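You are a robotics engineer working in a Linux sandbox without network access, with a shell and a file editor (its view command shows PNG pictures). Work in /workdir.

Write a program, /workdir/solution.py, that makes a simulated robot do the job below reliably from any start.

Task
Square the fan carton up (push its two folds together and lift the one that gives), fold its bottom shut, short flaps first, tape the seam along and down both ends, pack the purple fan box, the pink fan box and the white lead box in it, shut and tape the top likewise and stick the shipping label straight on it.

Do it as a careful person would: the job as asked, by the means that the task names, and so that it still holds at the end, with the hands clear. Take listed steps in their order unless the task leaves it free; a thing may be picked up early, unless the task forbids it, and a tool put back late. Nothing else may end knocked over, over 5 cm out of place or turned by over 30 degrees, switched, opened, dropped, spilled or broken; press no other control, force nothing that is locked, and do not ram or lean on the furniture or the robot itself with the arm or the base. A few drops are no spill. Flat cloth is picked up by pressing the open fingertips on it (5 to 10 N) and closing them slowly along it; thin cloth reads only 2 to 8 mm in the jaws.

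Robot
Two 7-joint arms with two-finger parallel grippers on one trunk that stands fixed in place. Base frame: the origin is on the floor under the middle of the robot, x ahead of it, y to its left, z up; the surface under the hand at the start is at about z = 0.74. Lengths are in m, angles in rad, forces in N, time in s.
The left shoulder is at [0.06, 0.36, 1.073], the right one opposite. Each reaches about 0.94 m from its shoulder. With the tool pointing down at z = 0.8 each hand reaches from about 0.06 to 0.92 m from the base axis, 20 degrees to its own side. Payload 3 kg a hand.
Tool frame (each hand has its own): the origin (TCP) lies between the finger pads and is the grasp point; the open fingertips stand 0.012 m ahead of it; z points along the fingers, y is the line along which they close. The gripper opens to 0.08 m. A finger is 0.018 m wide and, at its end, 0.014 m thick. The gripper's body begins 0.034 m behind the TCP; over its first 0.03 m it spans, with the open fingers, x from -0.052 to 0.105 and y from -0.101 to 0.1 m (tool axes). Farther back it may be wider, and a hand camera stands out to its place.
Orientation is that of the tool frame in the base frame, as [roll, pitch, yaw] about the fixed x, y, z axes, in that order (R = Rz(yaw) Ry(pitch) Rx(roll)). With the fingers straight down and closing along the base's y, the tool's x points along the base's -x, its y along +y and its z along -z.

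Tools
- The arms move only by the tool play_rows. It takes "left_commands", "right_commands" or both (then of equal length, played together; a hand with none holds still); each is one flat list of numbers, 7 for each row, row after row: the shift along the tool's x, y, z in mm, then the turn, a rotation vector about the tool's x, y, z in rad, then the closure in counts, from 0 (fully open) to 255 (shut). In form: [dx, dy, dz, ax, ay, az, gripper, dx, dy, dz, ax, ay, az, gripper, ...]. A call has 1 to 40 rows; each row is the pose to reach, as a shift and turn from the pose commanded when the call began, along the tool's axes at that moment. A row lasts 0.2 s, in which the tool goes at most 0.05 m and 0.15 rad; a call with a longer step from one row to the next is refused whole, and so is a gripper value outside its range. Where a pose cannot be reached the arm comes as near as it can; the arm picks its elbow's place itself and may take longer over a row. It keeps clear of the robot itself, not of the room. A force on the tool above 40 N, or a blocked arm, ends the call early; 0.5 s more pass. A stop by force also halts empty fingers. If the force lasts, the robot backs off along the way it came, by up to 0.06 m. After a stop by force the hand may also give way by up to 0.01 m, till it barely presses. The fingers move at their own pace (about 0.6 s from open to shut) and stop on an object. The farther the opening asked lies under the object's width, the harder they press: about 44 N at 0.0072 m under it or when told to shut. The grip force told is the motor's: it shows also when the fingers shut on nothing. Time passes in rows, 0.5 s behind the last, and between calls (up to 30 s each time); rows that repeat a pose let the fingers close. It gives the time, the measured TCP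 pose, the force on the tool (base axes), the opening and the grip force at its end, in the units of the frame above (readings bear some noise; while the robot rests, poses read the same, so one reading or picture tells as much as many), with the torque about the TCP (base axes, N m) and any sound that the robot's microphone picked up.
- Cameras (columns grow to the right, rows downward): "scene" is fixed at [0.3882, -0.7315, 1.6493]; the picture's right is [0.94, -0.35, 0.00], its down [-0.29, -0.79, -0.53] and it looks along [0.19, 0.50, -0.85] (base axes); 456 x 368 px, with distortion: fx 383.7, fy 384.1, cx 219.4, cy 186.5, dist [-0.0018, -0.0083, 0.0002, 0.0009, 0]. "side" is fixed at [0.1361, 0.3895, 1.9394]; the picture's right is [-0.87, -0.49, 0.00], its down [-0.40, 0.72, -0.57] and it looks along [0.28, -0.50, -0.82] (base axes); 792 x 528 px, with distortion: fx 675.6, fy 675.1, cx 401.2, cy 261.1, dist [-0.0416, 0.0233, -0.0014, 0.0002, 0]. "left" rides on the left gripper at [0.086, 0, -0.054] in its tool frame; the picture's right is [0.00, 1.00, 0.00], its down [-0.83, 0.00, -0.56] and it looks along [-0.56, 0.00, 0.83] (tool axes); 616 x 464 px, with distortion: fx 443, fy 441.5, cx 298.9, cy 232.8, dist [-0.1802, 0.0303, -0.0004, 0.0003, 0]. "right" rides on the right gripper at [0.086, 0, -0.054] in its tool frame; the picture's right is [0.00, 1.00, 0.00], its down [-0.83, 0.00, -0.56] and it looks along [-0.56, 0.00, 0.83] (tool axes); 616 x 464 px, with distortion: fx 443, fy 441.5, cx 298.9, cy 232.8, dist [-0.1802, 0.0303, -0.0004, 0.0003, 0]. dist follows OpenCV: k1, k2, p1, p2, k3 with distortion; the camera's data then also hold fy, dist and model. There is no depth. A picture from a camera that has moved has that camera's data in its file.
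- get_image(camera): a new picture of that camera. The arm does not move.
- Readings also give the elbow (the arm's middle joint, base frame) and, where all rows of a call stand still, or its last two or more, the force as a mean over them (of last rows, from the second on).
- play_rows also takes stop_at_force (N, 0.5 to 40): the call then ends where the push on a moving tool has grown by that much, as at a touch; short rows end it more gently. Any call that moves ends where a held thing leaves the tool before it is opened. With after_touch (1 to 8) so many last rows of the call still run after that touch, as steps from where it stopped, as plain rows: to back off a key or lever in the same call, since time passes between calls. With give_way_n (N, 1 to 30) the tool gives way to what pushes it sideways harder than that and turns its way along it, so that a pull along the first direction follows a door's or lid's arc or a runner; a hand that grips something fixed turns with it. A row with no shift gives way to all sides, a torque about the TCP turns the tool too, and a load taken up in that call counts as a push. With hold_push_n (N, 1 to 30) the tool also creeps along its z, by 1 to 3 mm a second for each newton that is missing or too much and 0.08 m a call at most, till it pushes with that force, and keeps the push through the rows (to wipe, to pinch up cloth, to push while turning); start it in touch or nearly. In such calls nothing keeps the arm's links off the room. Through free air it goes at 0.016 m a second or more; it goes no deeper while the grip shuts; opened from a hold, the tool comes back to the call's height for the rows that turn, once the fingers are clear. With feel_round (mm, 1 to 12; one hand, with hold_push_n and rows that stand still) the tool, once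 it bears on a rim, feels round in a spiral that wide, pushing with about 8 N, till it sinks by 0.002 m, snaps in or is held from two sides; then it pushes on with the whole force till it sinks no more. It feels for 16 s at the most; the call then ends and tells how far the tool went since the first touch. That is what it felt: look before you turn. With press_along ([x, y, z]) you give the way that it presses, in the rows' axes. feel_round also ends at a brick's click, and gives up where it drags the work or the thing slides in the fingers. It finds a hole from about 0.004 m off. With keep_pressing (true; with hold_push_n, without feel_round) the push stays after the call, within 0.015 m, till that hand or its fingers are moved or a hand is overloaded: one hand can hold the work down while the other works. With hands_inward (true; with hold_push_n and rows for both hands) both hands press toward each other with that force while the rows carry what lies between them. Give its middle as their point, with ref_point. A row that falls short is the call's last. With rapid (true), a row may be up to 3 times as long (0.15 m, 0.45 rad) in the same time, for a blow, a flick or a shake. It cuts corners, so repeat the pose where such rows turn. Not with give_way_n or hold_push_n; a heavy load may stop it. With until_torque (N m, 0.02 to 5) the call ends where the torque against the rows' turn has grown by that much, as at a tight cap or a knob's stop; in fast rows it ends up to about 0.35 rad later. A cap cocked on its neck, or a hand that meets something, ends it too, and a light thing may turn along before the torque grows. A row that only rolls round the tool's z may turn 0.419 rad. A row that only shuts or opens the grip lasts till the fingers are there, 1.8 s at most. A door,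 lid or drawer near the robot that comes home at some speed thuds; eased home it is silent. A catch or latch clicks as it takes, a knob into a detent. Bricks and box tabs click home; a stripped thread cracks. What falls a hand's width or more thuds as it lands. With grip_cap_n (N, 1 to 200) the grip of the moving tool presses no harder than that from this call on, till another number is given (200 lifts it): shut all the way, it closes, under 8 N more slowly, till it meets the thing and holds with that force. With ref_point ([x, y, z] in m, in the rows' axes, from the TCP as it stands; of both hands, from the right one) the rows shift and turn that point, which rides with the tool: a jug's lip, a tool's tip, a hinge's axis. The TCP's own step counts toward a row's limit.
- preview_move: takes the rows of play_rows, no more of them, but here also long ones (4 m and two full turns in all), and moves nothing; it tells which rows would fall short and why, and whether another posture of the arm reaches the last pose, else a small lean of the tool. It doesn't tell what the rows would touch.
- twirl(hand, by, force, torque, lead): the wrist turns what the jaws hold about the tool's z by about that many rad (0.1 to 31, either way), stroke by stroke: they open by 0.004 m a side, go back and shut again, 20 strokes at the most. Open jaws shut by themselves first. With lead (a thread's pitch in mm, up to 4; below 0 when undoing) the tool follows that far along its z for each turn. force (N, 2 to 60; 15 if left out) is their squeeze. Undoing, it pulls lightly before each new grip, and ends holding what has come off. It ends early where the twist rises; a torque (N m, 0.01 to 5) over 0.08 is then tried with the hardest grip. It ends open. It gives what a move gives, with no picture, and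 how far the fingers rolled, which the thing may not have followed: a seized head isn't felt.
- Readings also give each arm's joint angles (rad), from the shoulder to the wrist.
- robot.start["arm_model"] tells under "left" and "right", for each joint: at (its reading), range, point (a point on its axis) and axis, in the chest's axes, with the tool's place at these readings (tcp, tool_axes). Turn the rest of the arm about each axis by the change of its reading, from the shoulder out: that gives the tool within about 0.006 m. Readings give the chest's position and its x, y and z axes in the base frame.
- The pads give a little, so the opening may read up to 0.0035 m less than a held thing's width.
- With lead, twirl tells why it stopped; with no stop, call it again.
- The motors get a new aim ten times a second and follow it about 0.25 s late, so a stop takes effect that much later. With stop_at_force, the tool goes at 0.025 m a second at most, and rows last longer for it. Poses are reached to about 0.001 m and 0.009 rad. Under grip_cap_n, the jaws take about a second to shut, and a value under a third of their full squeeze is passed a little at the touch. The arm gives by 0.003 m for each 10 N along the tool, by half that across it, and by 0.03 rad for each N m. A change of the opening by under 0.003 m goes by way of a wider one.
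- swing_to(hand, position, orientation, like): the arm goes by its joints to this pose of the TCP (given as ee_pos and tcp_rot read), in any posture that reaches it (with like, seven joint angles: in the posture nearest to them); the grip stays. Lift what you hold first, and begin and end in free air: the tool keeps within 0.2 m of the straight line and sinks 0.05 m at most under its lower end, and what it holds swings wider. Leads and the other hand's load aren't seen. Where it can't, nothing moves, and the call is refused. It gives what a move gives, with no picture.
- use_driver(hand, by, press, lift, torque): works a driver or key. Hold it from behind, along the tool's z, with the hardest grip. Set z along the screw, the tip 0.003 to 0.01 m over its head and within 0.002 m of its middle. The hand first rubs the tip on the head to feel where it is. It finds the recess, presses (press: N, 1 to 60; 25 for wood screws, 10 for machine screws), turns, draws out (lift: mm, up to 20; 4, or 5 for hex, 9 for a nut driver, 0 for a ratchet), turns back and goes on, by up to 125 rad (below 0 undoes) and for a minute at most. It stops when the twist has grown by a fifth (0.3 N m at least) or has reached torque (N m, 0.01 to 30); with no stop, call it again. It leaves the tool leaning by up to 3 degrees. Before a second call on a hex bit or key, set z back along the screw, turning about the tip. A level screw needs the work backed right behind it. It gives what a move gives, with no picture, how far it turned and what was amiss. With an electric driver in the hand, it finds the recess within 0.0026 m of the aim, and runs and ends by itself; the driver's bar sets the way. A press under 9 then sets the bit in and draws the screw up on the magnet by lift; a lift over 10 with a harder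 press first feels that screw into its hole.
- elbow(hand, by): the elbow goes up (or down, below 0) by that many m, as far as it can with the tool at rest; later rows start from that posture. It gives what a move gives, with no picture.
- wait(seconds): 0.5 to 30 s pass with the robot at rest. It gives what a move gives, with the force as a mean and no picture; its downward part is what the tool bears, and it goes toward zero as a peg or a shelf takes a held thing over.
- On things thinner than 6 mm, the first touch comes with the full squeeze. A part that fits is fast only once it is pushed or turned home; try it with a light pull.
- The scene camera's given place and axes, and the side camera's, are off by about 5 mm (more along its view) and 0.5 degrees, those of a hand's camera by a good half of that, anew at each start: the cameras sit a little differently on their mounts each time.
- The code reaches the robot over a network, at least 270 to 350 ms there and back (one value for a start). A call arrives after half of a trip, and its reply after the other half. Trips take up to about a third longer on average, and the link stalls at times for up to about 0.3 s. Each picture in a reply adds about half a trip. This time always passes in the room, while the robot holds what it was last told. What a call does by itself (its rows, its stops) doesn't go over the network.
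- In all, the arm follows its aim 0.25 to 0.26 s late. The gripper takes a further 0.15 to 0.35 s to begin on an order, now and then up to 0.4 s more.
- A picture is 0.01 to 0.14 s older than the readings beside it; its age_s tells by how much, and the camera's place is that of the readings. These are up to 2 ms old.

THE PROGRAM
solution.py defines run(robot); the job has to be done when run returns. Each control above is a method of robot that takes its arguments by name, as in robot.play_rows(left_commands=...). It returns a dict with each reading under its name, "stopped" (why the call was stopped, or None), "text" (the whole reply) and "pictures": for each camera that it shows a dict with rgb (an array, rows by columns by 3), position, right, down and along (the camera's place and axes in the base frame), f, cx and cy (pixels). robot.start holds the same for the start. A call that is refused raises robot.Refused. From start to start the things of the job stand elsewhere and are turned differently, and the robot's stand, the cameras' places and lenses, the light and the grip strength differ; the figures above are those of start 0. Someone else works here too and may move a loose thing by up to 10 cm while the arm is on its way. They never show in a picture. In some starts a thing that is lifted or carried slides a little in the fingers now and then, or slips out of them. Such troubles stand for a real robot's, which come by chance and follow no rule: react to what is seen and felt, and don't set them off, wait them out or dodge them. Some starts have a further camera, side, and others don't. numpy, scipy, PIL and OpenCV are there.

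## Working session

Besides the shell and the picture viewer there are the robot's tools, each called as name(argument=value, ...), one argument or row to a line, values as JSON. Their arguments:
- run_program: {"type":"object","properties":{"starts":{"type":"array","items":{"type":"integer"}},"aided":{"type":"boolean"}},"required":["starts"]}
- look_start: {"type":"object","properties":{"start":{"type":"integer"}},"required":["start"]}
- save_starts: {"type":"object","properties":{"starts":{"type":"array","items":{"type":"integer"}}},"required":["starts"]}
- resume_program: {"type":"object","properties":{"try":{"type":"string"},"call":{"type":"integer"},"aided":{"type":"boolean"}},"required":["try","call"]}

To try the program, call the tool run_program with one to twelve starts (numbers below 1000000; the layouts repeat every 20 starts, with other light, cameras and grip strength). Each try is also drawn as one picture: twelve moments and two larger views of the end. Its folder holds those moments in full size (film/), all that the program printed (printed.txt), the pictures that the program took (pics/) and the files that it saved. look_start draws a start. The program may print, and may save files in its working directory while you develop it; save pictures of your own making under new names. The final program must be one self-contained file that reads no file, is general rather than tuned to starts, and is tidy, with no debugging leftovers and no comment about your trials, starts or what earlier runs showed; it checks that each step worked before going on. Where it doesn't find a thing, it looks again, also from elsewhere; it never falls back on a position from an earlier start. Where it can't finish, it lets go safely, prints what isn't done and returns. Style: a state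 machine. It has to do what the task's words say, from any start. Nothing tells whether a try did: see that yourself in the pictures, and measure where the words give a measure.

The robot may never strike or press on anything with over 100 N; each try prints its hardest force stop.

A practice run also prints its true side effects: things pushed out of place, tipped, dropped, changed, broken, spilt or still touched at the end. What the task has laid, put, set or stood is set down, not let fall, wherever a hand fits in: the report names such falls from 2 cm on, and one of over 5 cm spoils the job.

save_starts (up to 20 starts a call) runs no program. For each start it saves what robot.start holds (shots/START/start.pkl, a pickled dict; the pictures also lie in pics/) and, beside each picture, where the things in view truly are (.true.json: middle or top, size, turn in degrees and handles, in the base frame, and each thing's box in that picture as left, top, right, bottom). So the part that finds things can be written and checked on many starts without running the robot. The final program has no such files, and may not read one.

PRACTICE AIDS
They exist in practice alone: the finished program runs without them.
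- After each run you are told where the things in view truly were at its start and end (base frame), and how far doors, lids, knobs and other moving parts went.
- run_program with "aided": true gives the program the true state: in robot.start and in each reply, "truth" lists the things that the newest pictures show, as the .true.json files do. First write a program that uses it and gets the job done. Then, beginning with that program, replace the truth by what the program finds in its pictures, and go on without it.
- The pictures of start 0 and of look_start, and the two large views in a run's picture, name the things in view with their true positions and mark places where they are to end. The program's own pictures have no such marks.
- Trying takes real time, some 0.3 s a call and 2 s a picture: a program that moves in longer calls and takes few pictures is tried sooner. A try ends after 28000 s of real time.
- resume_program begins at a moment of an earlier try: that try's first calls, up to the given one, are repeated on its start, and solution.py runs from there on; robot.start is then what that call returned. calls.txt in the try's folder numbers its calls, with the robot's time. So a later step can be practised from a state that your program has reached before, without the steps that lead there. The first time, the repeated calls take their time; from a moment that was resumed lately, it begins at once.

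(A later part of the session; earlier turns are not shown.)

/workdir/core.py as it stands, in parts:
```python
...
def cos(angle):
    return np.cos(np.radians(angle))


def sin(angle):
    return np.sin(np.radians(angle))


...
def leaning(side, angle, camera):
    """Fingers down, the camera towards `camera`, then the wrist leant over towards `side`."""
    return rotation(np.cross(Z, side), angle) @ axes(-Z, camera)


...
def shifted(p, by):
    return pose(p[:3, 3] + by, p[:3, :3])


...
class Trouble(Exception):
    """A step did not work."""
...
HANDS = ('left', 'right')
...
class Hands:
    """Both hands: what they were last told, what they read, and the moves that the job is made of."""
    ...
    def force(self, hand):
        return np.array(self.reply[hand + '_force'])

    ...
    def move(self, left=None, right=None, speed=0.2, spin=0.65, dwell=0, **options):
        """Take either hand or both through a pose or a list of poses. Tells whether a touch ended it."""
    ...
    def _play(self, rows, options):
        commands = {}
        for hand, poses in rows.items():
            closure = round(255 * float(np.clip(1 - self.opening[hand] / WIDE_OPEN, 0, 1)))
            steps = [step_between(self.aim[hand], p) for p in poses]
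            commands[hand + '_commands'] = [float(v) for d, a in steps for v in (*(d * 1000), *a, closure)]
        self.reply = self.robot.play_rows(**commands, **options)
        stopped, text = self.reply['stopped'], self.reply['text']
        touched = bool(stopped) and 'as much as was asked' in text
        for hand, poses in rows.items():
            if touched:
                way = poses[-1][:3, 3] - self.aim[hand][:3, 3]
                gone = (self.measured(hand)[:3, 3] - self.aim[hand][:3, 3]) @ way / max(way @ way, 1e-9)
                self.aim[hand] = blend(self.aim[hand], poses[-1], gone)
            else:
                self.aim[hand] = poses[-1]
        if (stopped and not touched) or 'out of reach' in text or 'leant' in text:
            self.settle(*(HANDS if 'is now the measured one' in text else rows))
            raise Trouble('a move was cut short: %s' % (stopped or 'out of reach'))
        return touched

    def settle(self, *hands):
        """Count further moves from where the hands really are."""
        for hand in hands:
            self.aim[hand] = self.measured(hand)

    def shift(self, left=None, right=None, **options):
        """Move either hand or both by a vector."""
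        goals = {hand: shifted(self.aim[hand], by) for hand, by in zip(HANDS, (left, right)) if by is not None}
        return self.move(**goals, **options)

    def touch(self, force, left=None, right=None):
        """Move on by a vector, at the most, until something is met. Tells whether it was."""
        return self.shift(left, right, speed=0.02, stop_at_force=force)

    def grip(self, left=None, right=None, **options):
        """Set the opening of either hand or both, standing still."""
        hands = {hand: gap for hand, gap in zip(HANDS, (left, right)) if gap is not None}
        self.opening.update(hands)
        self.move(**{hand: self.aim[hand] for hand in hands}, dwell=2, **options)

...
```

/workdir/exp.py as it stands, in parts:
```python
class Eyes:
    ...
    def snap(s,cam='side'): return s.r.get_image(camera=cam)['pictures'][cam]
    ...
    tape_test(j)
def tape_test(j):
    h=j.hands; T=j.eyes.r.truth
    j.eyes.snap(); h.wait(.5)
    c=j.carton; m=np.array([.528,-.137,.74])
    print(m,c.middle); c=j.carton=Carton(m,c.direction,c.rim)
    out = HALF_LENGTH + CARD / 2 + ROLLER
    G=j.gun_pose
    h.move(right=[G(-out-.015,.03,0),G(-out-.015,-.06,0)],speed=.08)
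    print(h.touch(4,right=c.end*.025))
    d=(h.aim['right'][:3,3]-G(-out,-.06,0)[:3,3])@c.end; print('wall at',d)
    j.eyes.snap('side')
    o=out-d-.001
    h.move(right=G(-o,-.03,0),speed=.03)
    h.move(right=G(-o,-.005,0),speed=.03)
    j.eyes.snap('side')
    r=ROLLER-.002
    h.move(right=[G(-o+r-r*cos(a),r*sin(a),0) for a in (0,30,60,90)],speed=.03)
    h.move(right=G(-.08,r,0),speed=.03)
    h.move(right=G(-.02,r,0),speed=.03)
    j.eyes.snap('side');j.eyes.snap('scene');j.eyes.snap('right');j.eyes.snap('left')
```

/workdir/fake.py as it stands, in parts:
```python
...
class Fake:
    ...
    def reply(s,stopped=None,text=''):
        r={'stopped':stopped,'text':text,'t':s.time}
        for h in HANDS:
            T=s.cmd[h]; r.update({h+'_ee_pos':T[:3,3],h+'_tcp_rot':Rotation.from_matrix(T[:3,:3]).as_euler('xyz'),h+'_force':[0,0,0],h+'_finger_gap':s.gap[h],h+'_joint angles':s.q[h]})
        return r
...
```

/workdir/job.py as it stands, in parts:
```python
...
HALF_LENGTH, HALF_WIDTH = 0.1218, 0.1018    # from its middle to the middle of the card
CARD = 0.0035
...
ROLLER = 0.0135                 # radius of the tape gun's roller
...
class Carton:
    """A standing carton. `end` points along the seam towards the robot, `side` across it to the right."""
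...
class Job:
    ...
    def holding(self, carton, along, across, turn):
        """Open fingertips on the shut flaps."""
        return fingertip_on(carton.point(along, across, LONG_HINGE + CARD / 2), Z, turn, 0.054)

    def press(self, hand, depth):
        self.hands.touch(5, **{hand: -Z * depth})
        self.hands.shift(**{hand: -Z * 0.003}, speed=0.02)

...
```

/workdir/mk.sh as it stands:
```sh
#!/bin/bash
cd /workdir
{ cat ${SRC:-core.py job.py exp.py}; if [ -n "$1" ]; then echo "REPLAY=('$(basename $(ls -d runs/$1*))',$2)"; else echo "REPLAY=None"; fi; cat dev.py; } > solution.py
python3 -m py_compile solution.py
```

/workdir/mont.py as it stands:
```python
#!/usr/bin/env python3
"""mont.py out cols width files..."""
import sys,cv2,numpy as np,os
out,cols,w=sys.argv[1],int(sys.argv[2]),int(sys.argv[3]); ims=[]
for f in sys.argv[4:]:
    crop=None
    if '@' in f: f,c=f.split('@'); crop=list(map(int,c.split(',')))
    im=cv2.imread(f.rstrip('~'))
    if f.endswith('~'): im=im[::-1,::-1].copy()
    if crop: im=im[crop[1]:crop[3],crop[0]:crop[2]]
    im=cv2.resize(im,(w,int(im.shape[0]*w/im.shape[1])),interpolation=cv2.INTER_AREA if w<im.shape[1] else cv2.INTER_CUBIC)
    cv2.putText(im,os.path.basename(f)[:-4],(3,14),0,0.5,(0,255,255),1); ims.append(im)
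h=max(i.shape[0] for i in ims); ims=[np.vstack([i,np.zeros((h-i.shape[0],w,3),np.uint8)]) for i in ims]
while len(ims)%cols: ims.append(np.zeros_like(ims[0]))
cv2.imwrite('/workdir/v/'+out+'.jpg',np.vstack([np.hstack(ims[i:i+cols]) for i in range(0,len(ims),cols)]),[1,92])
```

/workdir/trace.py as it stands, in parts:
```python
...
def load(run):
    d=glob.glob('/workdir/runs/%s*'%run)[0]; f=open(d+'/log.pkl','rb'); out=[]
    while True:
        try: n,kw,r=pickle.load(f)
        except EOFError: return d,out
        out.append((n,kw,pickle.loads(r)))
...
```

View /workdir/v/out.jpg

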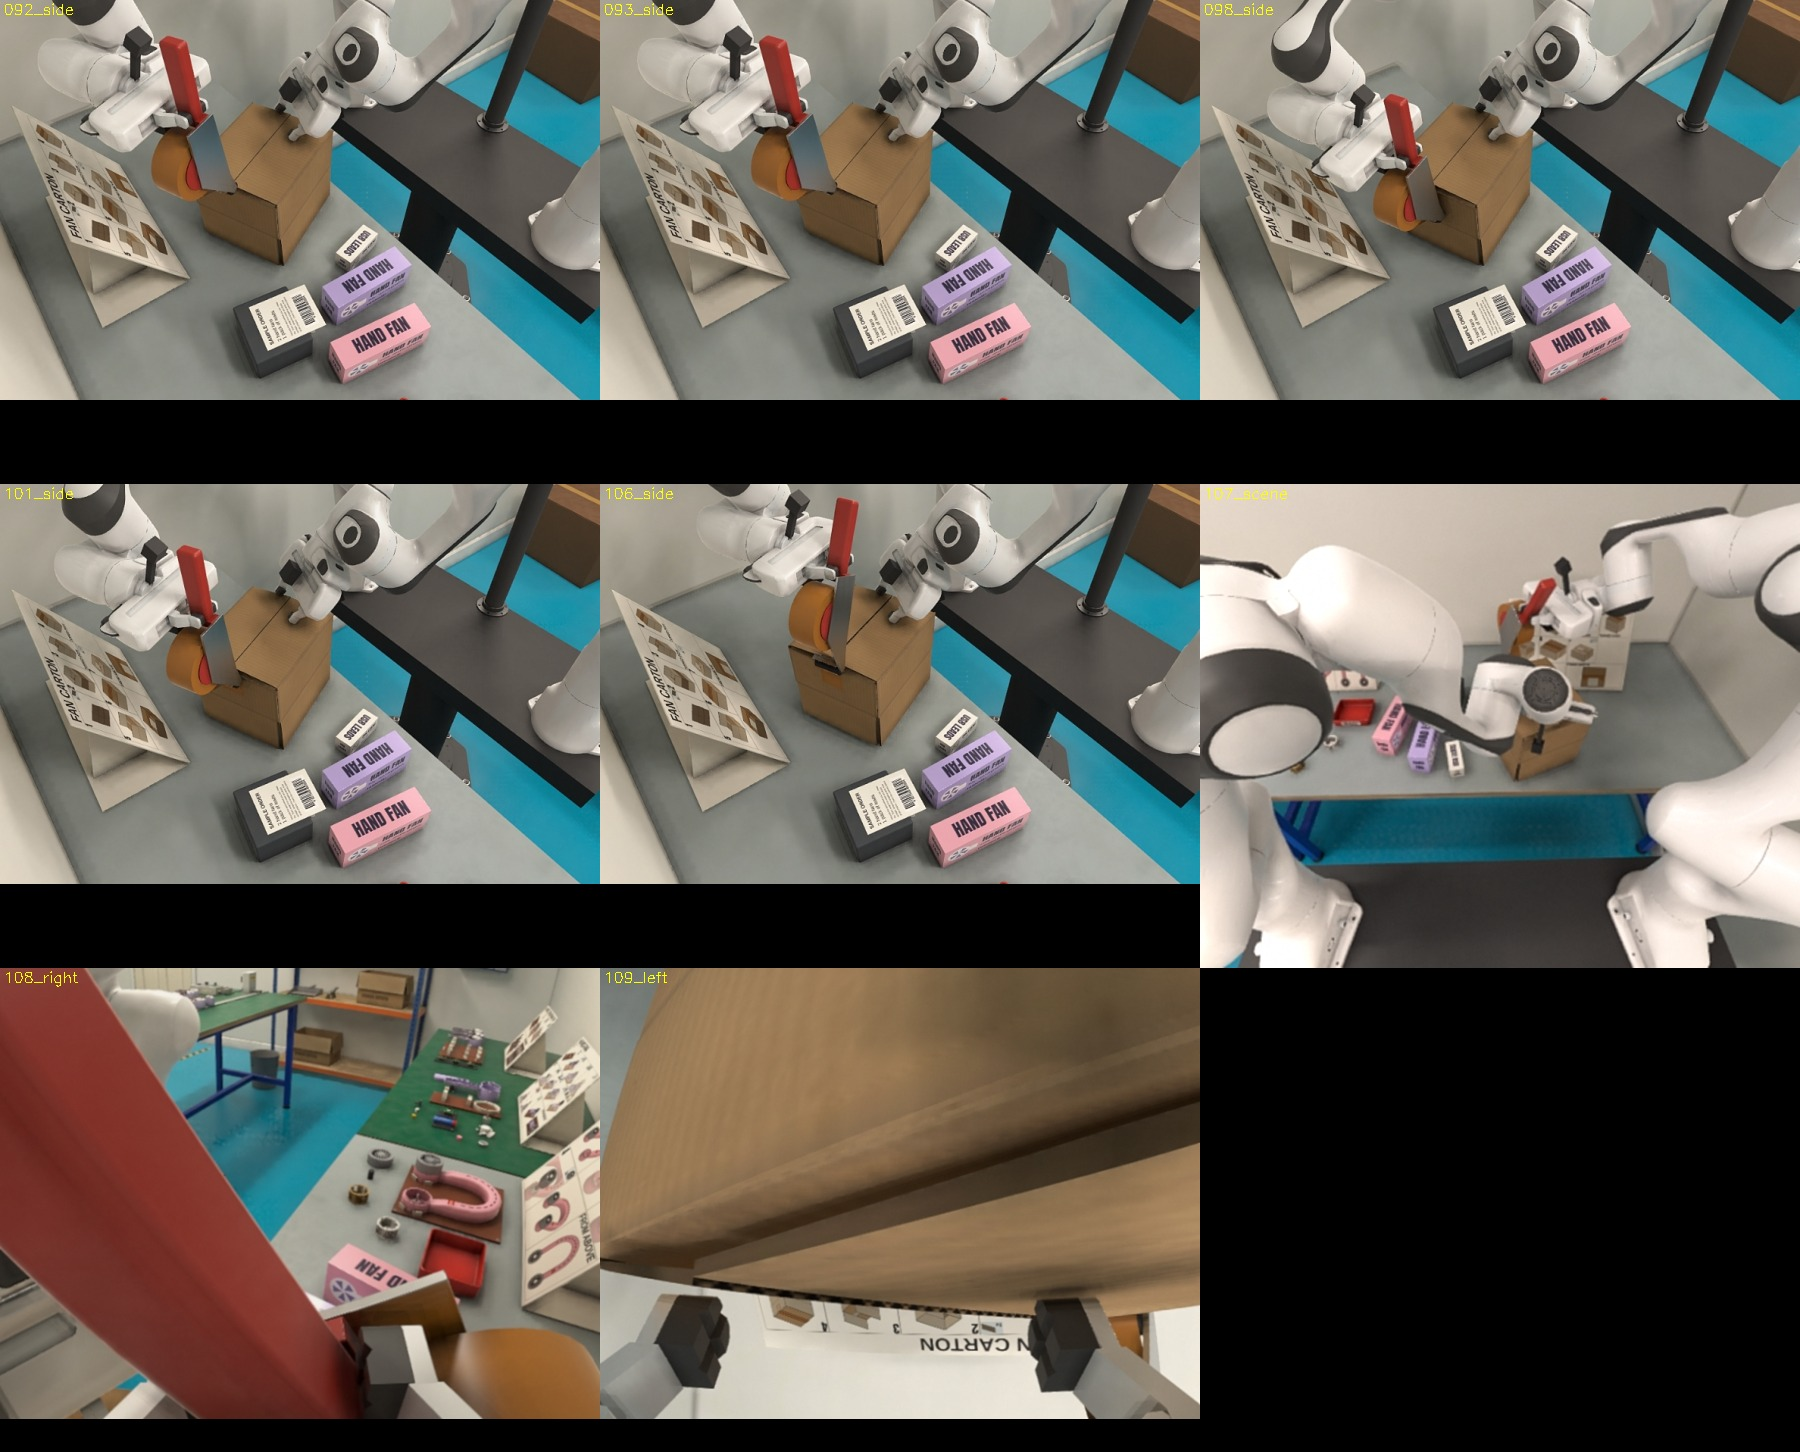

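```bash
cd /workdir && ./mont.py out 3 600 runs/028_start6/pics/098_side.png@130,90,400,360 runs/028_start6/pics/101_side.png@130,60,400,330 runs/028_start6/pics/106_side.png@160,20,430,290; ls runs/028_start6/film; ls runs/016*/pics
```

```text
00_154s.png
01_154s.png
02_163s.png
03_163s.png
04_163s.png
05_172s.png
06_172s.png
07_175s.png
08_175s.png
09_175s.png
10_177s.png
11_177s.png
000_left.json
000_left.png
000_right.json
000_right.png
000_scene.json
000_scene.png
000_side.json
000_side.png
012_left.json
012_left.png
018_left.json
018_left.png
031_left.json
031_left.png
040_left.json
040_left.png
048_left.json
048_left.png
052_left.json
052_left.png
053_side.json
053_side.png
```

View /workdir/v/out.jpg

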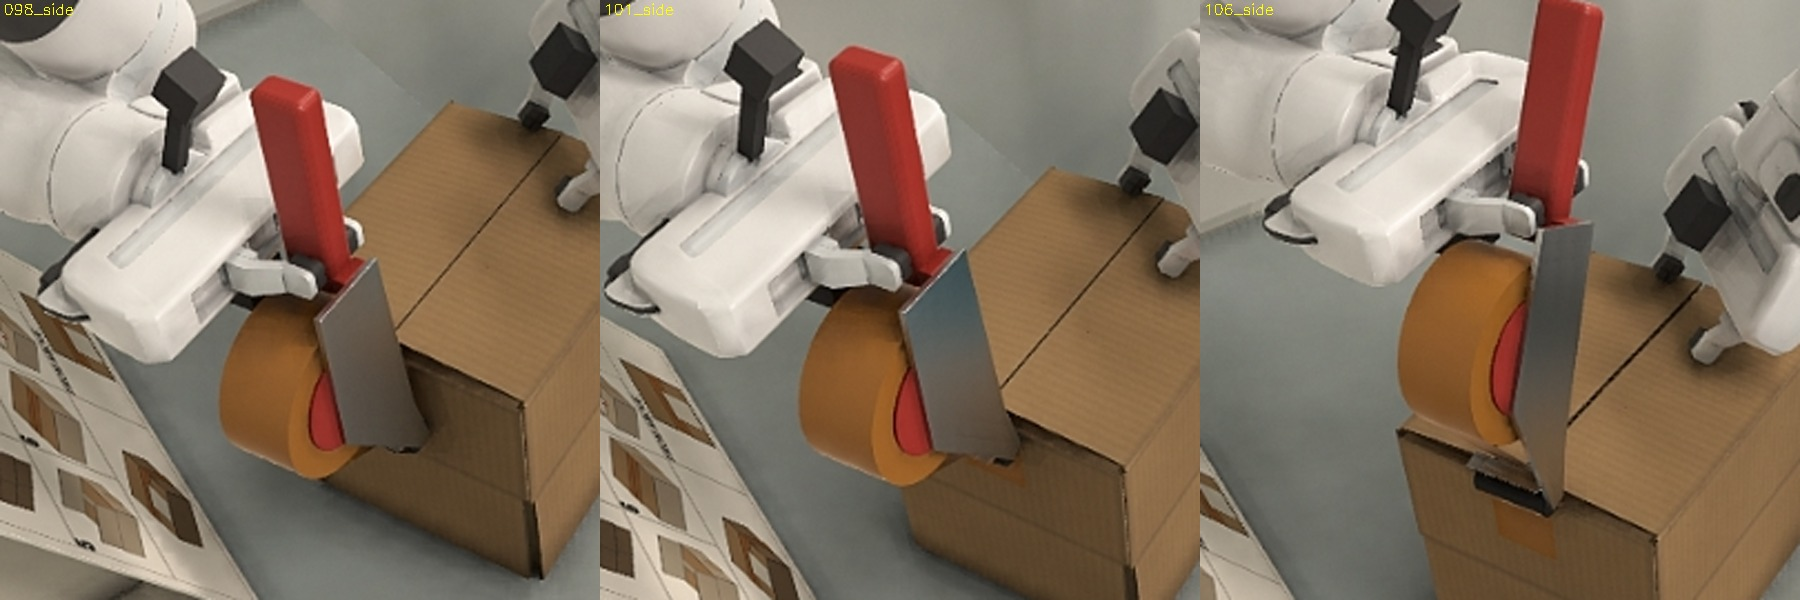

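```bash
cd /workdir
python3 - <<'E'
s=open('/workdir/exp.py').read()
s=s[:s.index('def tape_test')]+'''def tape_test(j):
    h=j.hands
    c=j.carton; c=j.carton=Carton([.528,-.137,.74],c.direction,c.rim)
    out = HALF_LENGTH + CARD / 2 + ROLLER
    G=j.gun_pose
    h.shift(left=-Z*.005,speed=.02)
    h.move(right=[G(-out-.015,.03,0),G(-out-.015,-.06,0)],speed=.08)
    print(h.touch(3,right=c.end*.025))
    d=(h.aim['right'][:3,3]-G(-out,-.06,0)[:3,3])@c.end; print('wall at',d)
    h.move(right=[G(-out+d,-.005,0),G(-out+d-.004,.022,0)],speed=.03)
    h.move(right=G(-HALF_LENGTH+.006,.024,0),speed=.03)
    print(h.touch(5,right=-Z*.02))
    r=(h.aim['right'][:3,3]-G(0,0,0)[:3,3])@Z-.001; print('top',r-ROLLER)
    j.eyes.snap('side')
    h.move(right=G(-.08,r,0),speed=.03)
    h.move(right=G(-.02,r,0),speed=.03)
    j.eyes.snap('side')
    aside = j.holding(c, 0.04, -0.07, leaning(-c.side, 35, -c.side))
    h.shift(left=Z * 0.03)
    j.eyes.snap('side')
    h.move(left=[shifted(aside, Z * 0.03), shifted(aside, Z * 0.01)])
    j.press('left',.02)
    h.move(right=G(.05,r,-10),speed=.03)
    h.move(right=G(HALF_LENGTH,r,-20),speed=.03)
    j.eyes.snap('side')
    h.move(right=[G(out,r-.002,-30),G(out+.005,0,-45),G(out+.005,-.012,-48)],speed=.03)
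    print(h.touch(3,right=-c.end*.015))
    o=(h.aim['right'][:3,3]-G(0,-.012,-48)[:3,3])@c.end; print('near wall',o-out)
    h.move(right=G(o,-.075,-48),speed=.03)
    j.eyes.snap('side'); j.eyes.snap('scene')
    for l in(-38,-30,-22): h.move(right=G(o,-.075,l),speed=.03,spin=.3)
    j.eyes.snap('scene')
'''
open('/workdir/exp.py','w').write(s)
E
./mk.sh 026 66
```

```text
(no output)
```

resume_program(
  try="026_start6",
  call=66,
  aided=true,
)

```text
start 6: the program ran to its end; ended at 209 s after 27 calls; force stops 0; side effects: pk carton front bottom is still touched; pk gun is still touched; picture: runs/029_start6/film.png
truly, at the start (base frame, m): fan carton middle [0.466, -0.114, 0.742], turned -80.0 degrees; purple fan box middle [0.504, 0.168, 0.778], turned -97.0 degrees; fan carton inside top [0.422, -0.122, 0.843], turned -80.0 degrees; pink fan box middle [0.569, 0.271, 0.778], turned 77.0 degrees; white lead box middle [0.448, 0.082, 0.76], turned -79.0 degrees; shipping label middle [0.679, 0.138, 0.815], turned -103.0 degrees; fan carton back top flap middle [0.601, -0.292, 0.753], turned to 0.0 degrees (shut 90.0, open 0.0); label feeder middle [0.704, 0.132, 0.777], turned -103.0 degrees; leaflet middle [0.853, -0.303, 0.873], turned -93.0 degrees; fan carton back wall middle [0.502, -0.31, 0.753], turned to 178.0 degrees (shut 90.0, open 0.0); fan carton front top flap middle [0.566, -0.096, 0.742], turned to 0.0 degrees (shut 90.0, open 0.0); fan carton left top flap middle [0.558, -0.077, 0.749], turned to 0.0 degrees (shut 90.0, open 0.0); new impeller middle [0.523, 0.465, 0.752], turned -90.0 degrees; fan carton left wall middle [0.462, -0.094, 0.749], turned to 2.0 degrees (shut 90.0, open 0.0); red scrap tray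 middle [0.648, 0.425, 0.755], turned -90.0 degrees; fan carton back bottom flap middle [0.402, -0.328, 0.753], turned to 0.0 degrees (shut 90.0, open 0.0)
truly, at the end (base frame, m): fan carton middle [0.51, -0.031, 0.891], turned -152.0 degrees; purple fan box middle [0.504, 0.168, 0.778], turned -97.0 degrees; fan carton inside top [0.558, -0.121, 0.936], turned -152.0 degrees; pink fan box middle [0.569, 0.271, 0.778], turned 77.0 degrees; white lead box middle [0.448, 0.082, 0.76], turned -79.0 degrees; shipping label middle [0.679, 0.138, 0.815], turned -103.0 degrees; red tape gun middle [0.399, -0.198, 1.021], turned 26.0 degrees; fan carton front bottom flap middle [0.534, -0.076, 0.943], turned to 89.4 degrees (shut 90.0, open 0.0); fan carton right bottom flap middle [0.494, -0.156, 0.938], turned to 89.7 degrees (shut 90.0, open 0.0); fan carton right wall middle [0.449, -0.18, 0.891], turned to 88.8 degrees (shut 90.0, open 0.0); fan carton back bottom flap middle [0.578, -0.168, 0.943], turned to 89.4 degrees (shut 90.0, open 0.0); fan carton left bottom flap middle [0.618, -0.088, 0.938], turned to 89.7 degrees (shut 90.0, open 0.0); fan carton front top flap middle [0.51, -0.032, 0.79], turned to 0.2 degrees (shut 90.0, open 0.0); fan carton right top flap middle [0.448, -0.179, 0.794], turned to -0.0 degrees (shut 90.0, open 0.0); fan carton back wall middle [0.602, -0.213, 0.891], turned to 91.2 degrees (shut 90.0, open 0.0); fan carton left wall middle [0.664, -0.065, 0.891], turned to 88.8 degrees (shut 90.0, open 0.0)
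truly, parts that move: fan carton back top flap turns from 90 (shut) to 0 (open) degrees: 0 at the start, 0 to 0 on the way, 0 at the end; fan carton back wall turns from 90 (shut) to 0 (open) degrees: 178 at the start, 91.1 to 178 on the way, 91.2 at the end; fan carton front top flap turns from 90 (shut) to 0 (open) degrees: 0 at the start, -1.7 to 0.2 on the way, 0.2 at the end; fan carton left top flap turns from 90 (shut) to 0 (open) degrees: 0 at the start, 0 to 0 on the way, 0 at the end; fan carton left wall turns from 90 (shut) to 0 (open) degrees: 2 at the start, 2 to 88.9 on the way, 88.8 at the end; fan carton back bottom flap turns from 90 (shut) to 0 (open) degrees: 0 at the start, 0 to 90 on the way, 89.4 at the end; fan carton right bottom flap turns from 90 (shut) to 0 (open) degrees: 89.7 at the start, 89.7 to 89.8 on the way, 89.7 at the end; fan carton right wall turns from 90 (shut) to 0 (open) degrees: 88.8 at the start, 88.8 to 88.9 on the way, 88.8 at the end
#69 True
#69 wall at 0.004442137096661075
#72 True
#72 top -0.0010499999999998167
#86 True
#86 near wall -0.0006280001857094375
```

```bash
cd /workdir && python3 trace.py 029 67 200 m; ./mont.py out 3 600 $(for f in runs/029_start6/pics/*side.png; do echo $f@130,0,560,370; done) $(for f in runs/029_start6/pics/*scene.png; do echo $f@150,40,380,260; done)
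```

```text
67 h.shift(left=-Z*.005,speed=.02)| L F1,2,8 g80 M0.08,-0.03,-0.06 R F-0,0,-4 g22 M-0.01,0.08,0.01 | bbf=90 btf=5 fbf=90 lbf=90 lw=89 rbf=90 c487,-43,891/-156/90 
68 h.move(right=[G(-out-.015,.03,0),G| L F1,2,9 g80 M0.11,-0.05,-0.03 R F-0,-0,-3 g22 M-0.02,0.05,-0.02 
69 print(h.touch(3,right=c.end*.025))| L F-0,1,6 g80 M0.05,-0.03,0.00 R F2,1,-5 g22 M0.15,-0.33,-0.07 | bbf=88 btf=5 fbf=88 lbf=90 lw=89 rbf=90 c487,-43,891/-156/90 TOUCH
70 h.move(right=[G(-out+d,-.005,0),G(| L F-0,1,6 g80 M0.06,-0.02,0.03 R F0,-0,-4 g22 M-0.06,0.07,-0.02 
71 h.move(right=G(-HALF_LENGTH+.006,.| L F0,1,6 g80 M0.03,-0.03,0.00 R F0,-0,-4 g22 M-0.04,0.08,0.00 
72 print(h.touch(5,right=-Z*.02))| R F-0,-0,-1 g22 M0.00,0.13,-0.01 | bbf=89 btf=5 fbf=89 lbf=90 lw=89 rbf=90 c486,-41,891/-156/90 !!heard: rip TOUCH
74 h.move(right=G(-.08,r,0),speed=.03| R F0,0,3 g22 M-0.08,0.12,-0.02 | bbf=90 btf=5 fbf=89 lbf=90 lw=89 rbf=90 c486,-40,891/-156/90 !!heard: rip
75 h.move(right=G(-.02,r,0),speed=.03| R F1,0,4 g22 M-0.03,0.22,0.00 !!heard: rip, rip
77 h.shift(left=Z * 0.03)| L F0,-1,-0 g80 M0.01,0.01,-0.01 R F1,0,4 g22 M-0.06,0.24,0.00 
79 h.move(left=[shifted(aside, Z * 0.| L F-0,-0,-0 g80 M0.00,-0.01,0.04 R F-0,-0,4 g22 M-0.06,0.29,-0.05 
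80 touch(5, **{hand: -Z * depth})| L F-0,1,2 g80 M0.04,-0.06,0.06 R F-0,-1,-4 g22 M-0.06,0.09,-0.03 | bbf=90 btf=5 fbf=90 lbf=90 lw=89 rbf=90 c486,-40,891/-156/90 TOUCH
81 shift(**{hand: -Z * 0.003}, speed=| L F-2,1,7 g80 M-0.01,-0.02,0.04 R F0,-0,-4 g22 M-0.02,0.09,0.03 
82 h.move(right=G(.05,r,-10),speed=.0| L F-0,1,7 g80 M0.01,-0.05,0.02 R F-0,-0,-4 g22 M-0.03,0.12,-0.02 !!heard: rip
83 h.move(right=G(HALF_LENGTH,r,-20),| L F-1,1,8 g80 M0.02,0.00,-0.01 R F-0,-1,-3 g22 M-0.08,0.13,0.02 !!heard: snap, rip
85 h.move(right=[G(out,r-.002,-30),G(| L F-0,-1,6 g80 M-0.01,-0.01,-0.01 R F1,1,-5 g22 M-0.11,0.22,0.02 
86 print(h.touch(3,right=-c.end*.015)| R F-0,-1,-4 g22 M-0.15,0.33,0.00 | bbf=89 btf=5 fbf=90 lbf=90 lw=89 rbf=90 c486,-41,891/-156/90 !!heard: rip TOUCH
87 h.move(right=G(o,-.075,-48),speed=| R F-0,0,-4 g22 M-0.10,0.22,0.00 
90 for l in(-38,-30,-22): h.move(righ| R F-1,-1,-3 g22 M-0.16,0.28,-0.02 | bbf=89 btf=5 fbf=90 lbf=90 lw=89 rbf=90 c489,-40,891/-154/90 
91 for l in(-38,-30,-22): h.move(righ| R F-2,-1,-2 g22 M-0.14,0.29,0.00 | bbf=89 btf=5 fbf=90 lbf=90 lw=89 rbf=90 c498,-37,891/-153/90 
92 for l in(-38,-30,-22): h.move(righ| R F-2,-2,-2 g22 M-0.08,0.21,0.02 | bbf=89 btf=5 fbf=89 lbf=90 lw=89 rbf=90 c510,-31,891/-152/90 
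```

View /workdir/v/out.jpg

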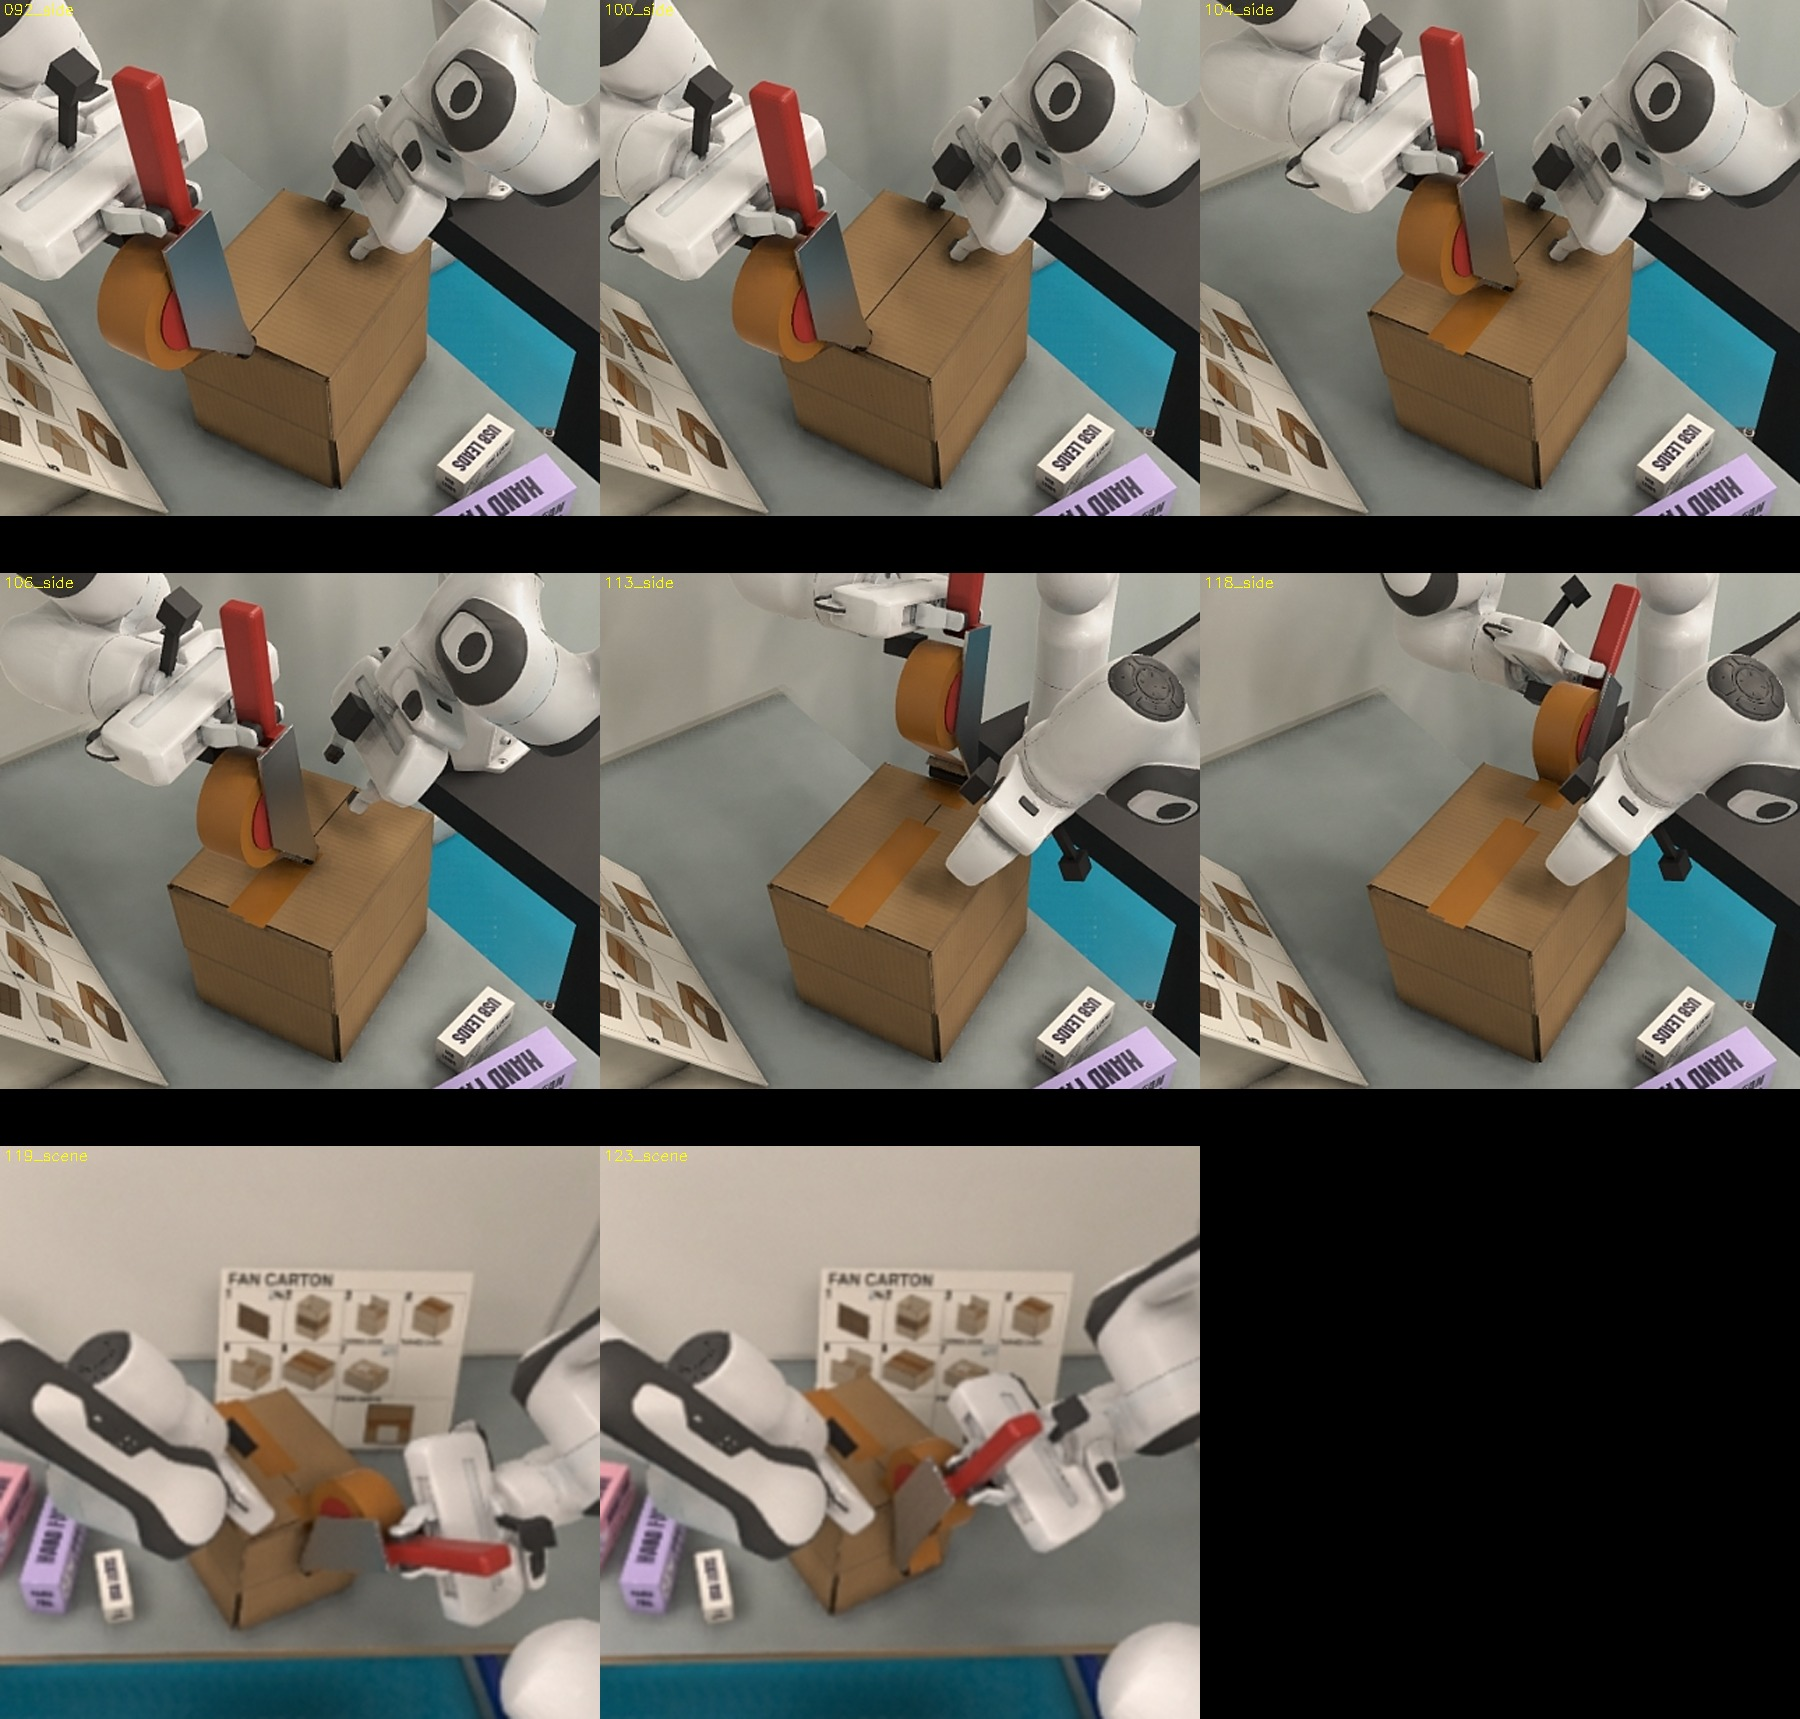

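```bash
cd /workdir && python3 - <<'E'
from trace import load
d,L=load('029')
print(L[72][2]['text']); print(L[80][2]['text'][:400])
for i in range(66,93):
    n,kw,r=L[i]
    if n!='get_image': print(i,[round(x*1000,1) for x in r['left_ee_pos']],[round(x*1000,1) for x in r['right_ee_pos']],r['left_force'],r['right_force'],r['right_moment'])
E
```

```text
t: 168.7
left_ee_pos: [0.4463, -0.1607, 0.96]
left_tcp_rot: [-3.14, 0.693, 2.796]
left_force: [-0.2, -0.5, 0.5]
left_moment: [-0.02, 0.08, -0.03]
left_finger_gap: 0.0796
left_grasp_force: 0.1
left_joint angles: [1.306, 0.323, -0.405, 2.112, -1.061, 0.286, 1.578]
left_elbow: [0.1377, 0.2024, 1.3481]
right_ee_pos: [0.6622, -0.0742, 1.1402]
right_tcp_rot: [-1.48, -1.567, 0.347]
right_force: [-0.3, -0.2, -1.3]
right_moment: [0.0, 0.13, -0.01]
right_finger_gap: 0.0219
right_grasp_force: 32.8
right_joint angles: [-0.442, 0.731, 0.778, 1.485, 1.03, 1.576, 1.152]
right_elbow: [0.3162, -0.4147, 1.2658]
right joints allow a turn about the tool's z of: [0.873, -5.411]
chest position: [0.0001, -0.0, 1.0731]
chest axes: [[1.0, 0.0, 0.0], [0.0, 1.0, 0.0], [0.0, 0.0, 1.0]]
head pan, tilt: [-0.019, 0.857]
heard: rip
stopped in row 5 (right hand): the force on the tool changed by as much as was asked; the commanded pose now lies on the row's line, as far along as the tool got
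t: 180.8
left_ee_pos: [0.4588, -0.0851, 0.9594]
left_tcp_rot: [-3.14, 0.606, 2.014]
left_force: [-0.5, 1.0, 2.0]
left_moment: [0.04, -0.06, 0.06]
left_finger_gap: 0.0798
left_grasp_force: 0.0
left_joint angles: [-0.016, 0.279, 0.86, 2.4, 0.159, -0.016, -0.527]
left_elbow: [0.2003, 0.3017, 1.3595]
right_ee_pos: [0.5757, -0.1154, 1.139]
right_tcp_rot: [-1.428, -1.557, 0.293]
right_force: [-0.5, -0.8
67 [446.7, -160.5, 958.8] [695.1, -50.6, 1174.9] [0.7, 1.9, 7.6] [-0.4, 0.4, -3.5] [-0.01, 0.08, 0.01]
68 [446.7, -160.5, 958.7] [695.1, -60.1, 1067.3] [0.6, 2.1, 8.6] [-0.4, -0.3, -2.9] [-0.02, 0.05, -0.02]
69 [446.5, -160.5, 961.0] [677.9, -66.6, 1068.2] [-0.3, 1.1, 5.8] [2.0, 1.0, -5.1] [0.15, -0.33, -0.07]
70 [446.6, -160.5, 961.1] [681.5, -64.9, 1149.2] [-0.3, 0.6, 5.6] [0.2, -0.2, -3.5] [-0.06, 0.07, -0.02]
71 [446.6, -160.5, 961.1] [663.2, -74.1, 1151.7] [0.4, 1.1, 5.6] [0.0, -0.4, -4.3] [-0.04, 0.08, 0.0]
72 [446.3, -160.7, 960.0] [662.2, -74.2, 1140.2] [-0.2, -0.5, 0.5] [-0.3, -0.2, -1.3] [0.0, 0.13, -0.01]
74 [446.6, -160.7, 959.7] [630.7, -89.9, 1139.3] [-0.2, 0.4, -0.4] [0.4, 0.0, 2.7] [-0.08, 0.12, -0.02]
75 [446.6, -160.7, 959.7] [576.0, -115.3, 1139.1] [-0.7, 0.0, -0.5] [0.9, 0.0, 3.9] [-0.03, 0.22, 0.0]
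77 [446.6, -160.1, 989.5] [576.1, -115.5, 1139.1] [0.1, -0.6, -0.3] [0.7, 0.4, 3.5] [-0.06, 0.24, 0.0]
79 [459.1, -86.0, 973.3] [575.7, -115.0, 1139.0] [-0.4, -0.2, -0.4] [-0.5, -0.3, 4.2] [-0.06, 0.29, -0.05]
80 [458.8, -85.1, 959.4] [575.7, -115.4, 1139.0] [-0.5, 1.0, 2.0] [-0.5, -0.8, -4.4] [-0.06, 0.09, -0.03]
81 [459.0, -85.3, 959.2] [575.7, -115.3, 1139.4] [-1.8, 0.6, 6.6] [0.1, -0.2, -4.5] [-0.02, 0.09, 0.03]
82 [459.0, -85.4, 959.2] [484.5, -157.8, 1143.4] [-0.5, 1.0, 7.2] [-0.5, -0.2, -4.4] [-0.03, 0.12, -0.02]
83 [459.0, -85.4, 959.2] [388.6, -202.3, 1141.7] [-0.6, 0.6, 8.2] [-0.3, -0.6, -3.0] [-0.08, 0.13, 0.02]
85 [459.1, -85.4, 959.2] [295.9, -245.6, 1081.8] [-0.3, -0.8, 6.5] [0.6, 0.7, -4.8] [-0.11, 0.22, 0.02]
86 [459.1, -85.2, 959.4] [301.8, -242.5, 1081.8] [-0.8, -0.1, 2.2] [-0.1, -0.7, -4.1] [-0.15, 0.33, 0.0]
87 [459.1, -85.2, 959.5] [301.3, -243.4, 1019.6] [-0.4, -0.6, 1.1] [-0.5, 0.5, -3.9] [-0.1, 0.22, 0.0]
90 [459.0, -85.2, 959.5] [325.6, -231.5, 1036.2] [-0.5, 2.0, 0.4] [-1.1, -1.2, -2.6] [-0.16, 0.28, -0.02]
91 [458.9, -85.3, 959.5] [346.8, -221.7, 1046.3] [-0.1, -0.1, 1.2] [-1.9, -1.2, -2.4] [-0.14, 0.29, 0.0]
92 [459.1, -85.4, 959.4] [370.7, -210.8, 1053.0] [0.4, -0.4, 0.6] [-2.4, -1.7, -1.6] [-0.08, 0.21, 0.02]
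```

```bash
cd /workdir
python3 - <<'E'
s=open('/workdir/core.py').read()
s=s.replace("""        if (stopped and not touched) or""","""        if stopped:
            self.settle(*(set(HANDS) - set(rows)))
        if (stopped and not touched) or""")
s=s.replace('''    def grip(self, left=None''','''    def bear(self, hand, way, force, reach, push=None, stiffness=2500):
        """Go on along `way` till the hand pushes with this force; the other hand keeps its own push meanwhile."""
        gone = 0
        while gone < reach:
            missing = force - (push() if push else -self.force(hand) @ way)
            if missing < 0.12 * force:
                return gone
            step = min(missing / stiffness, reach - gone + 1e-4)
            self.shift(**{hand: way * step}, speed=0.03, dwell=2)
            gone += step
        raise Trouble('the %s hand found nothing to press on' % hand)

    def grip(self, left=None''')
open('/workdir/core.py','w').write(s)
s=open('/workdir/exp.py').read()
s=s[:s.index('def tape_test')]+'''def tape_test(j):
    h=j.hands
    c=j.carton; c=j.carton=Carton([.528,-.137,.74],c.direction,c.rim)
    out = HALF_LENGTH + CARD / 2 + ROLLER
    edge=HALF_LENGTH+CARD/2
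    G=j.gun_pose
    def M(): return np.array(h.reply['right_moment'])@c.side
    h.bear('left',-Z,13,.02)
    h.move(right=[G(-out-.015,.03,0),G(-out-.015,-.06,0),G(-out-.004,-.06,0)],speed=.08,dwell=2)
    m0=M()
    d=h.bear('right',c.end,4.5,.025,lambda:(M()-m0)/.182,800)-.004; print('wall',d,m0,M())
    h.move(right=G(-out+d,-.03,0),speed=.03)
    h.move(right=G(-out+d,-.0,0),speed=.03)
    h.move(right=G(-out+d+.003,.010,0),speed=.03)
    h.move(right=G(-edge+.004,ROLLER,0),speed=.03,dwell=2)
    r=ROLLER-h.bear('right',-Z,8,.01,lambda:h.force('right')[2]+4); print('top',r-ROLLER)
    j.eyes.snap('side')
    h.move(right=G(-.08,r,0),speed=.03)
    h.move(right=G(-.02,r,0),speed=.03)
    aside = j.holding(c, 0.04, -0.07, leaning(-c.side, 35, -c.side))
    h.shift(left=Z * 0.03)
    h.move(left=[shifted(aside, Z * 0.03), shifted(aside, Z * 0.002)])
    h.bear('left',-Z,12,.02)
    h.move(right=G(.05,r,-10),speed=.03)
    h.move(right=G(edge-.02,r,-20),speed=.03)
    h.move(right=G(edge,r,-30),speed=.03)
    j.eyes.snap('side')
    for a in(30,60,90):
        h.move(right=G(edge+(ROLLER-.004)*sin(a),r*cos(a),-30-a*.28),speed=.03,spin=.3)
    h.move(right=G(out-.004,-.03,-55),speed=.03)
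    h.move(right=G(out-.004,-.06,-55),speed=.03)
    j.eyes.snap('scene')
    for k in range(1,7): h.move(right=G(out+k*.007,-.06-k*.004,-55),speed=.03)
    j.eyes.snap('scene');j.eyes.snap('side')
'''
open('/workdir/exp.py','w').write(s)
E
./mk.sh 026 66
```

```text
(no output)
```

resume_program(
  try="026_start6",
  call=66,
  aided=true,
)

```text
start 6: the program ran to its end; ended at 210 s after 29 calls; force stops 1, the hardest at 41 N; side effects: pk carton front bottom is still touched; pk gun is still touched; picture: runs/030_start6/film.png
truly, at the start (base frame, m): fan carton middle [0.466, -0.114, 0.742], turned -80.0 degrees; purple fan box middle [0.504, 0.168, 0.778], turned -97.0 degrees; fan carton inside top [0.422, -0.122, 0.843], turned -80.0 degrees; pink fan box middle [0.569, 0.271, 0.778], turned 77.0 degrees; white lead box middle [0.448, 0.082, 0.76], turned -79.0 degrees; shipping label middle [0.679, 0.138, 0.815], turned -103.0 degrees; fan carton back top flap middle [0.601, -0.292, 0.753], turned to 0.0 degrees (shut 90.0, open 0.0); label feeder middle [0.704, 0.132, 0.777], turned -103.0 degrees; leaflet middle [0.853, -0.303, 0.873], turned -93.0 degrees; fan carton back wall middle [0.502, -0.31, 0.753], turned to 178.0 degrees (shut 90.0, open 0.0); fan carton front top flap middle [0.566, -0.096, 0.742], turned to 0.0 degrees (shut 90.0, open 0.0); fan carton left top flap middle [0.558, -0.077, 0.749], turned to 0.0 degrees (shut 90.0, open 0.0); new impeller middle [0.523, 0.465, 0.752], turned -90.0 degrees; fan carton left wall middle [0.462, -0.094, 0.749], turned to 2.0 degrees (shut 90.0, open 0.0); red scrap tray middle [0.648, 0.425, 0.755], turned -90.0 degrees; fan carton back bottom flap middle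 [0.402, -0.328, 0.753], turned to 0.0 degrees (shut 90.0, open 0.0)
truly, at the end (base frame, m): fan carton middle [0.489, -0.041, 0.891], turned -155.0 degrees; purple fan box middle [0.504, 0.168, 0.778], turned -97.0 degrees; fan carton inside top [0.532, -0.133, 0.936], turned -155.0 degrees; pink fan box middle [0.569, 0.271, 0.778], turned 77.0 degrees; white lead box middle [0.448, 0.082, 0.76], turned -79.0 degrees; shipping label middle [0.679, 0.138, 0.815], turned -103.0 degrees; fan carton front bottom flap middle [0.51, -0.087, 0.942], turned to 90.2 degrees (shut 90.0, open 0.0); red tape gun middle [0.321, -0.232, 1.051], turned 24.0 degrees; fan carton right bottom flap middle [0.466, -0.165, 0.938], turned to 90.0 degrees (shut 90.0, open 0.0); fan carton right wall middle [0.419, -0.185, 0.891], turned to 88.8 degrees (shut 90.0, open 0.0); fan carton back bottom flap middle [0.55, -0.182, 0.942], turned to 90.2 degrees (shut 90.0, open 0.0); fan carton left bottom flap middle [0.594, -0.104, 0.938], turned to 90.0 degrees (shut 90.0, open 0.0); fan carton front top flap middle [0.489, -0.04, 0.79], turned to -1.2 degrees (shut 90.0, open 0.0); fan carton left wall middle [0.641, -0.083, 0.891], turned to 88.8 degrees (shut 90.0, open 0.0); fan carton back wall middle [0.571, -0.228, 0.891], turned to 91.2 degrees (shut 90.0, open 0.0); fan carton right top flap middle [0.419, -0.185, 0.794], turned to -0.0 degrees (shut 90.0, open 0.0)
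truly, parts that move: fan carton back top flap turns from 90 (shut) to 0 (open) degrees: 0 at the start, 0 to 0 on the way, 0 at the end; fan carton back wall turns from 90 (shut) to 0 (open) degrees: 178 at the start, 91.2 to 178 on the way, 91.2 at the end; fan carton front top flap turns from 90 (shut) to 0 (open) degrees: 0 at the start, -1.9 to 0 on the way, -1.2 at the end; fan carton left top flap turns from 90 (shut) to 0 (open) degrees: 0 at the start, 0 to 0 on the way, 0 at the end; fan carton left wall turns from 90 (shut) to 0 (open) degrees: 2 at the start, 2 to 88.8 on the way, 88.8 at the end; fan carton back bottom flap turns from 90 (shut) to 0 (open) degrees: 0 at the start, 0 to 90.2 on the way, 90.2 at the end; fan carton right bottom flap turns from 90 (shut) to 0 (open) degrees: 89.7 at the start, 89.7 to 90 on the way, 90 at the end; fan carton right wall turns from 90 (shut) to 0 (open) degrees: 88.8 at the start, 88.8 to 88.8 on the way, 88.8 at the end
replay differs at 55
replay differs at 57
#73 wall 0.006709416179207044 -0.08457245817960048 0.6760177586327119
#79 top -0.006
#94 ABORT a move was cut short: stopped in row 5 (right hand): the force on the tool passed its limit at 41 N (the readings are from after the stop); the commanded pose is now the measured one
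```

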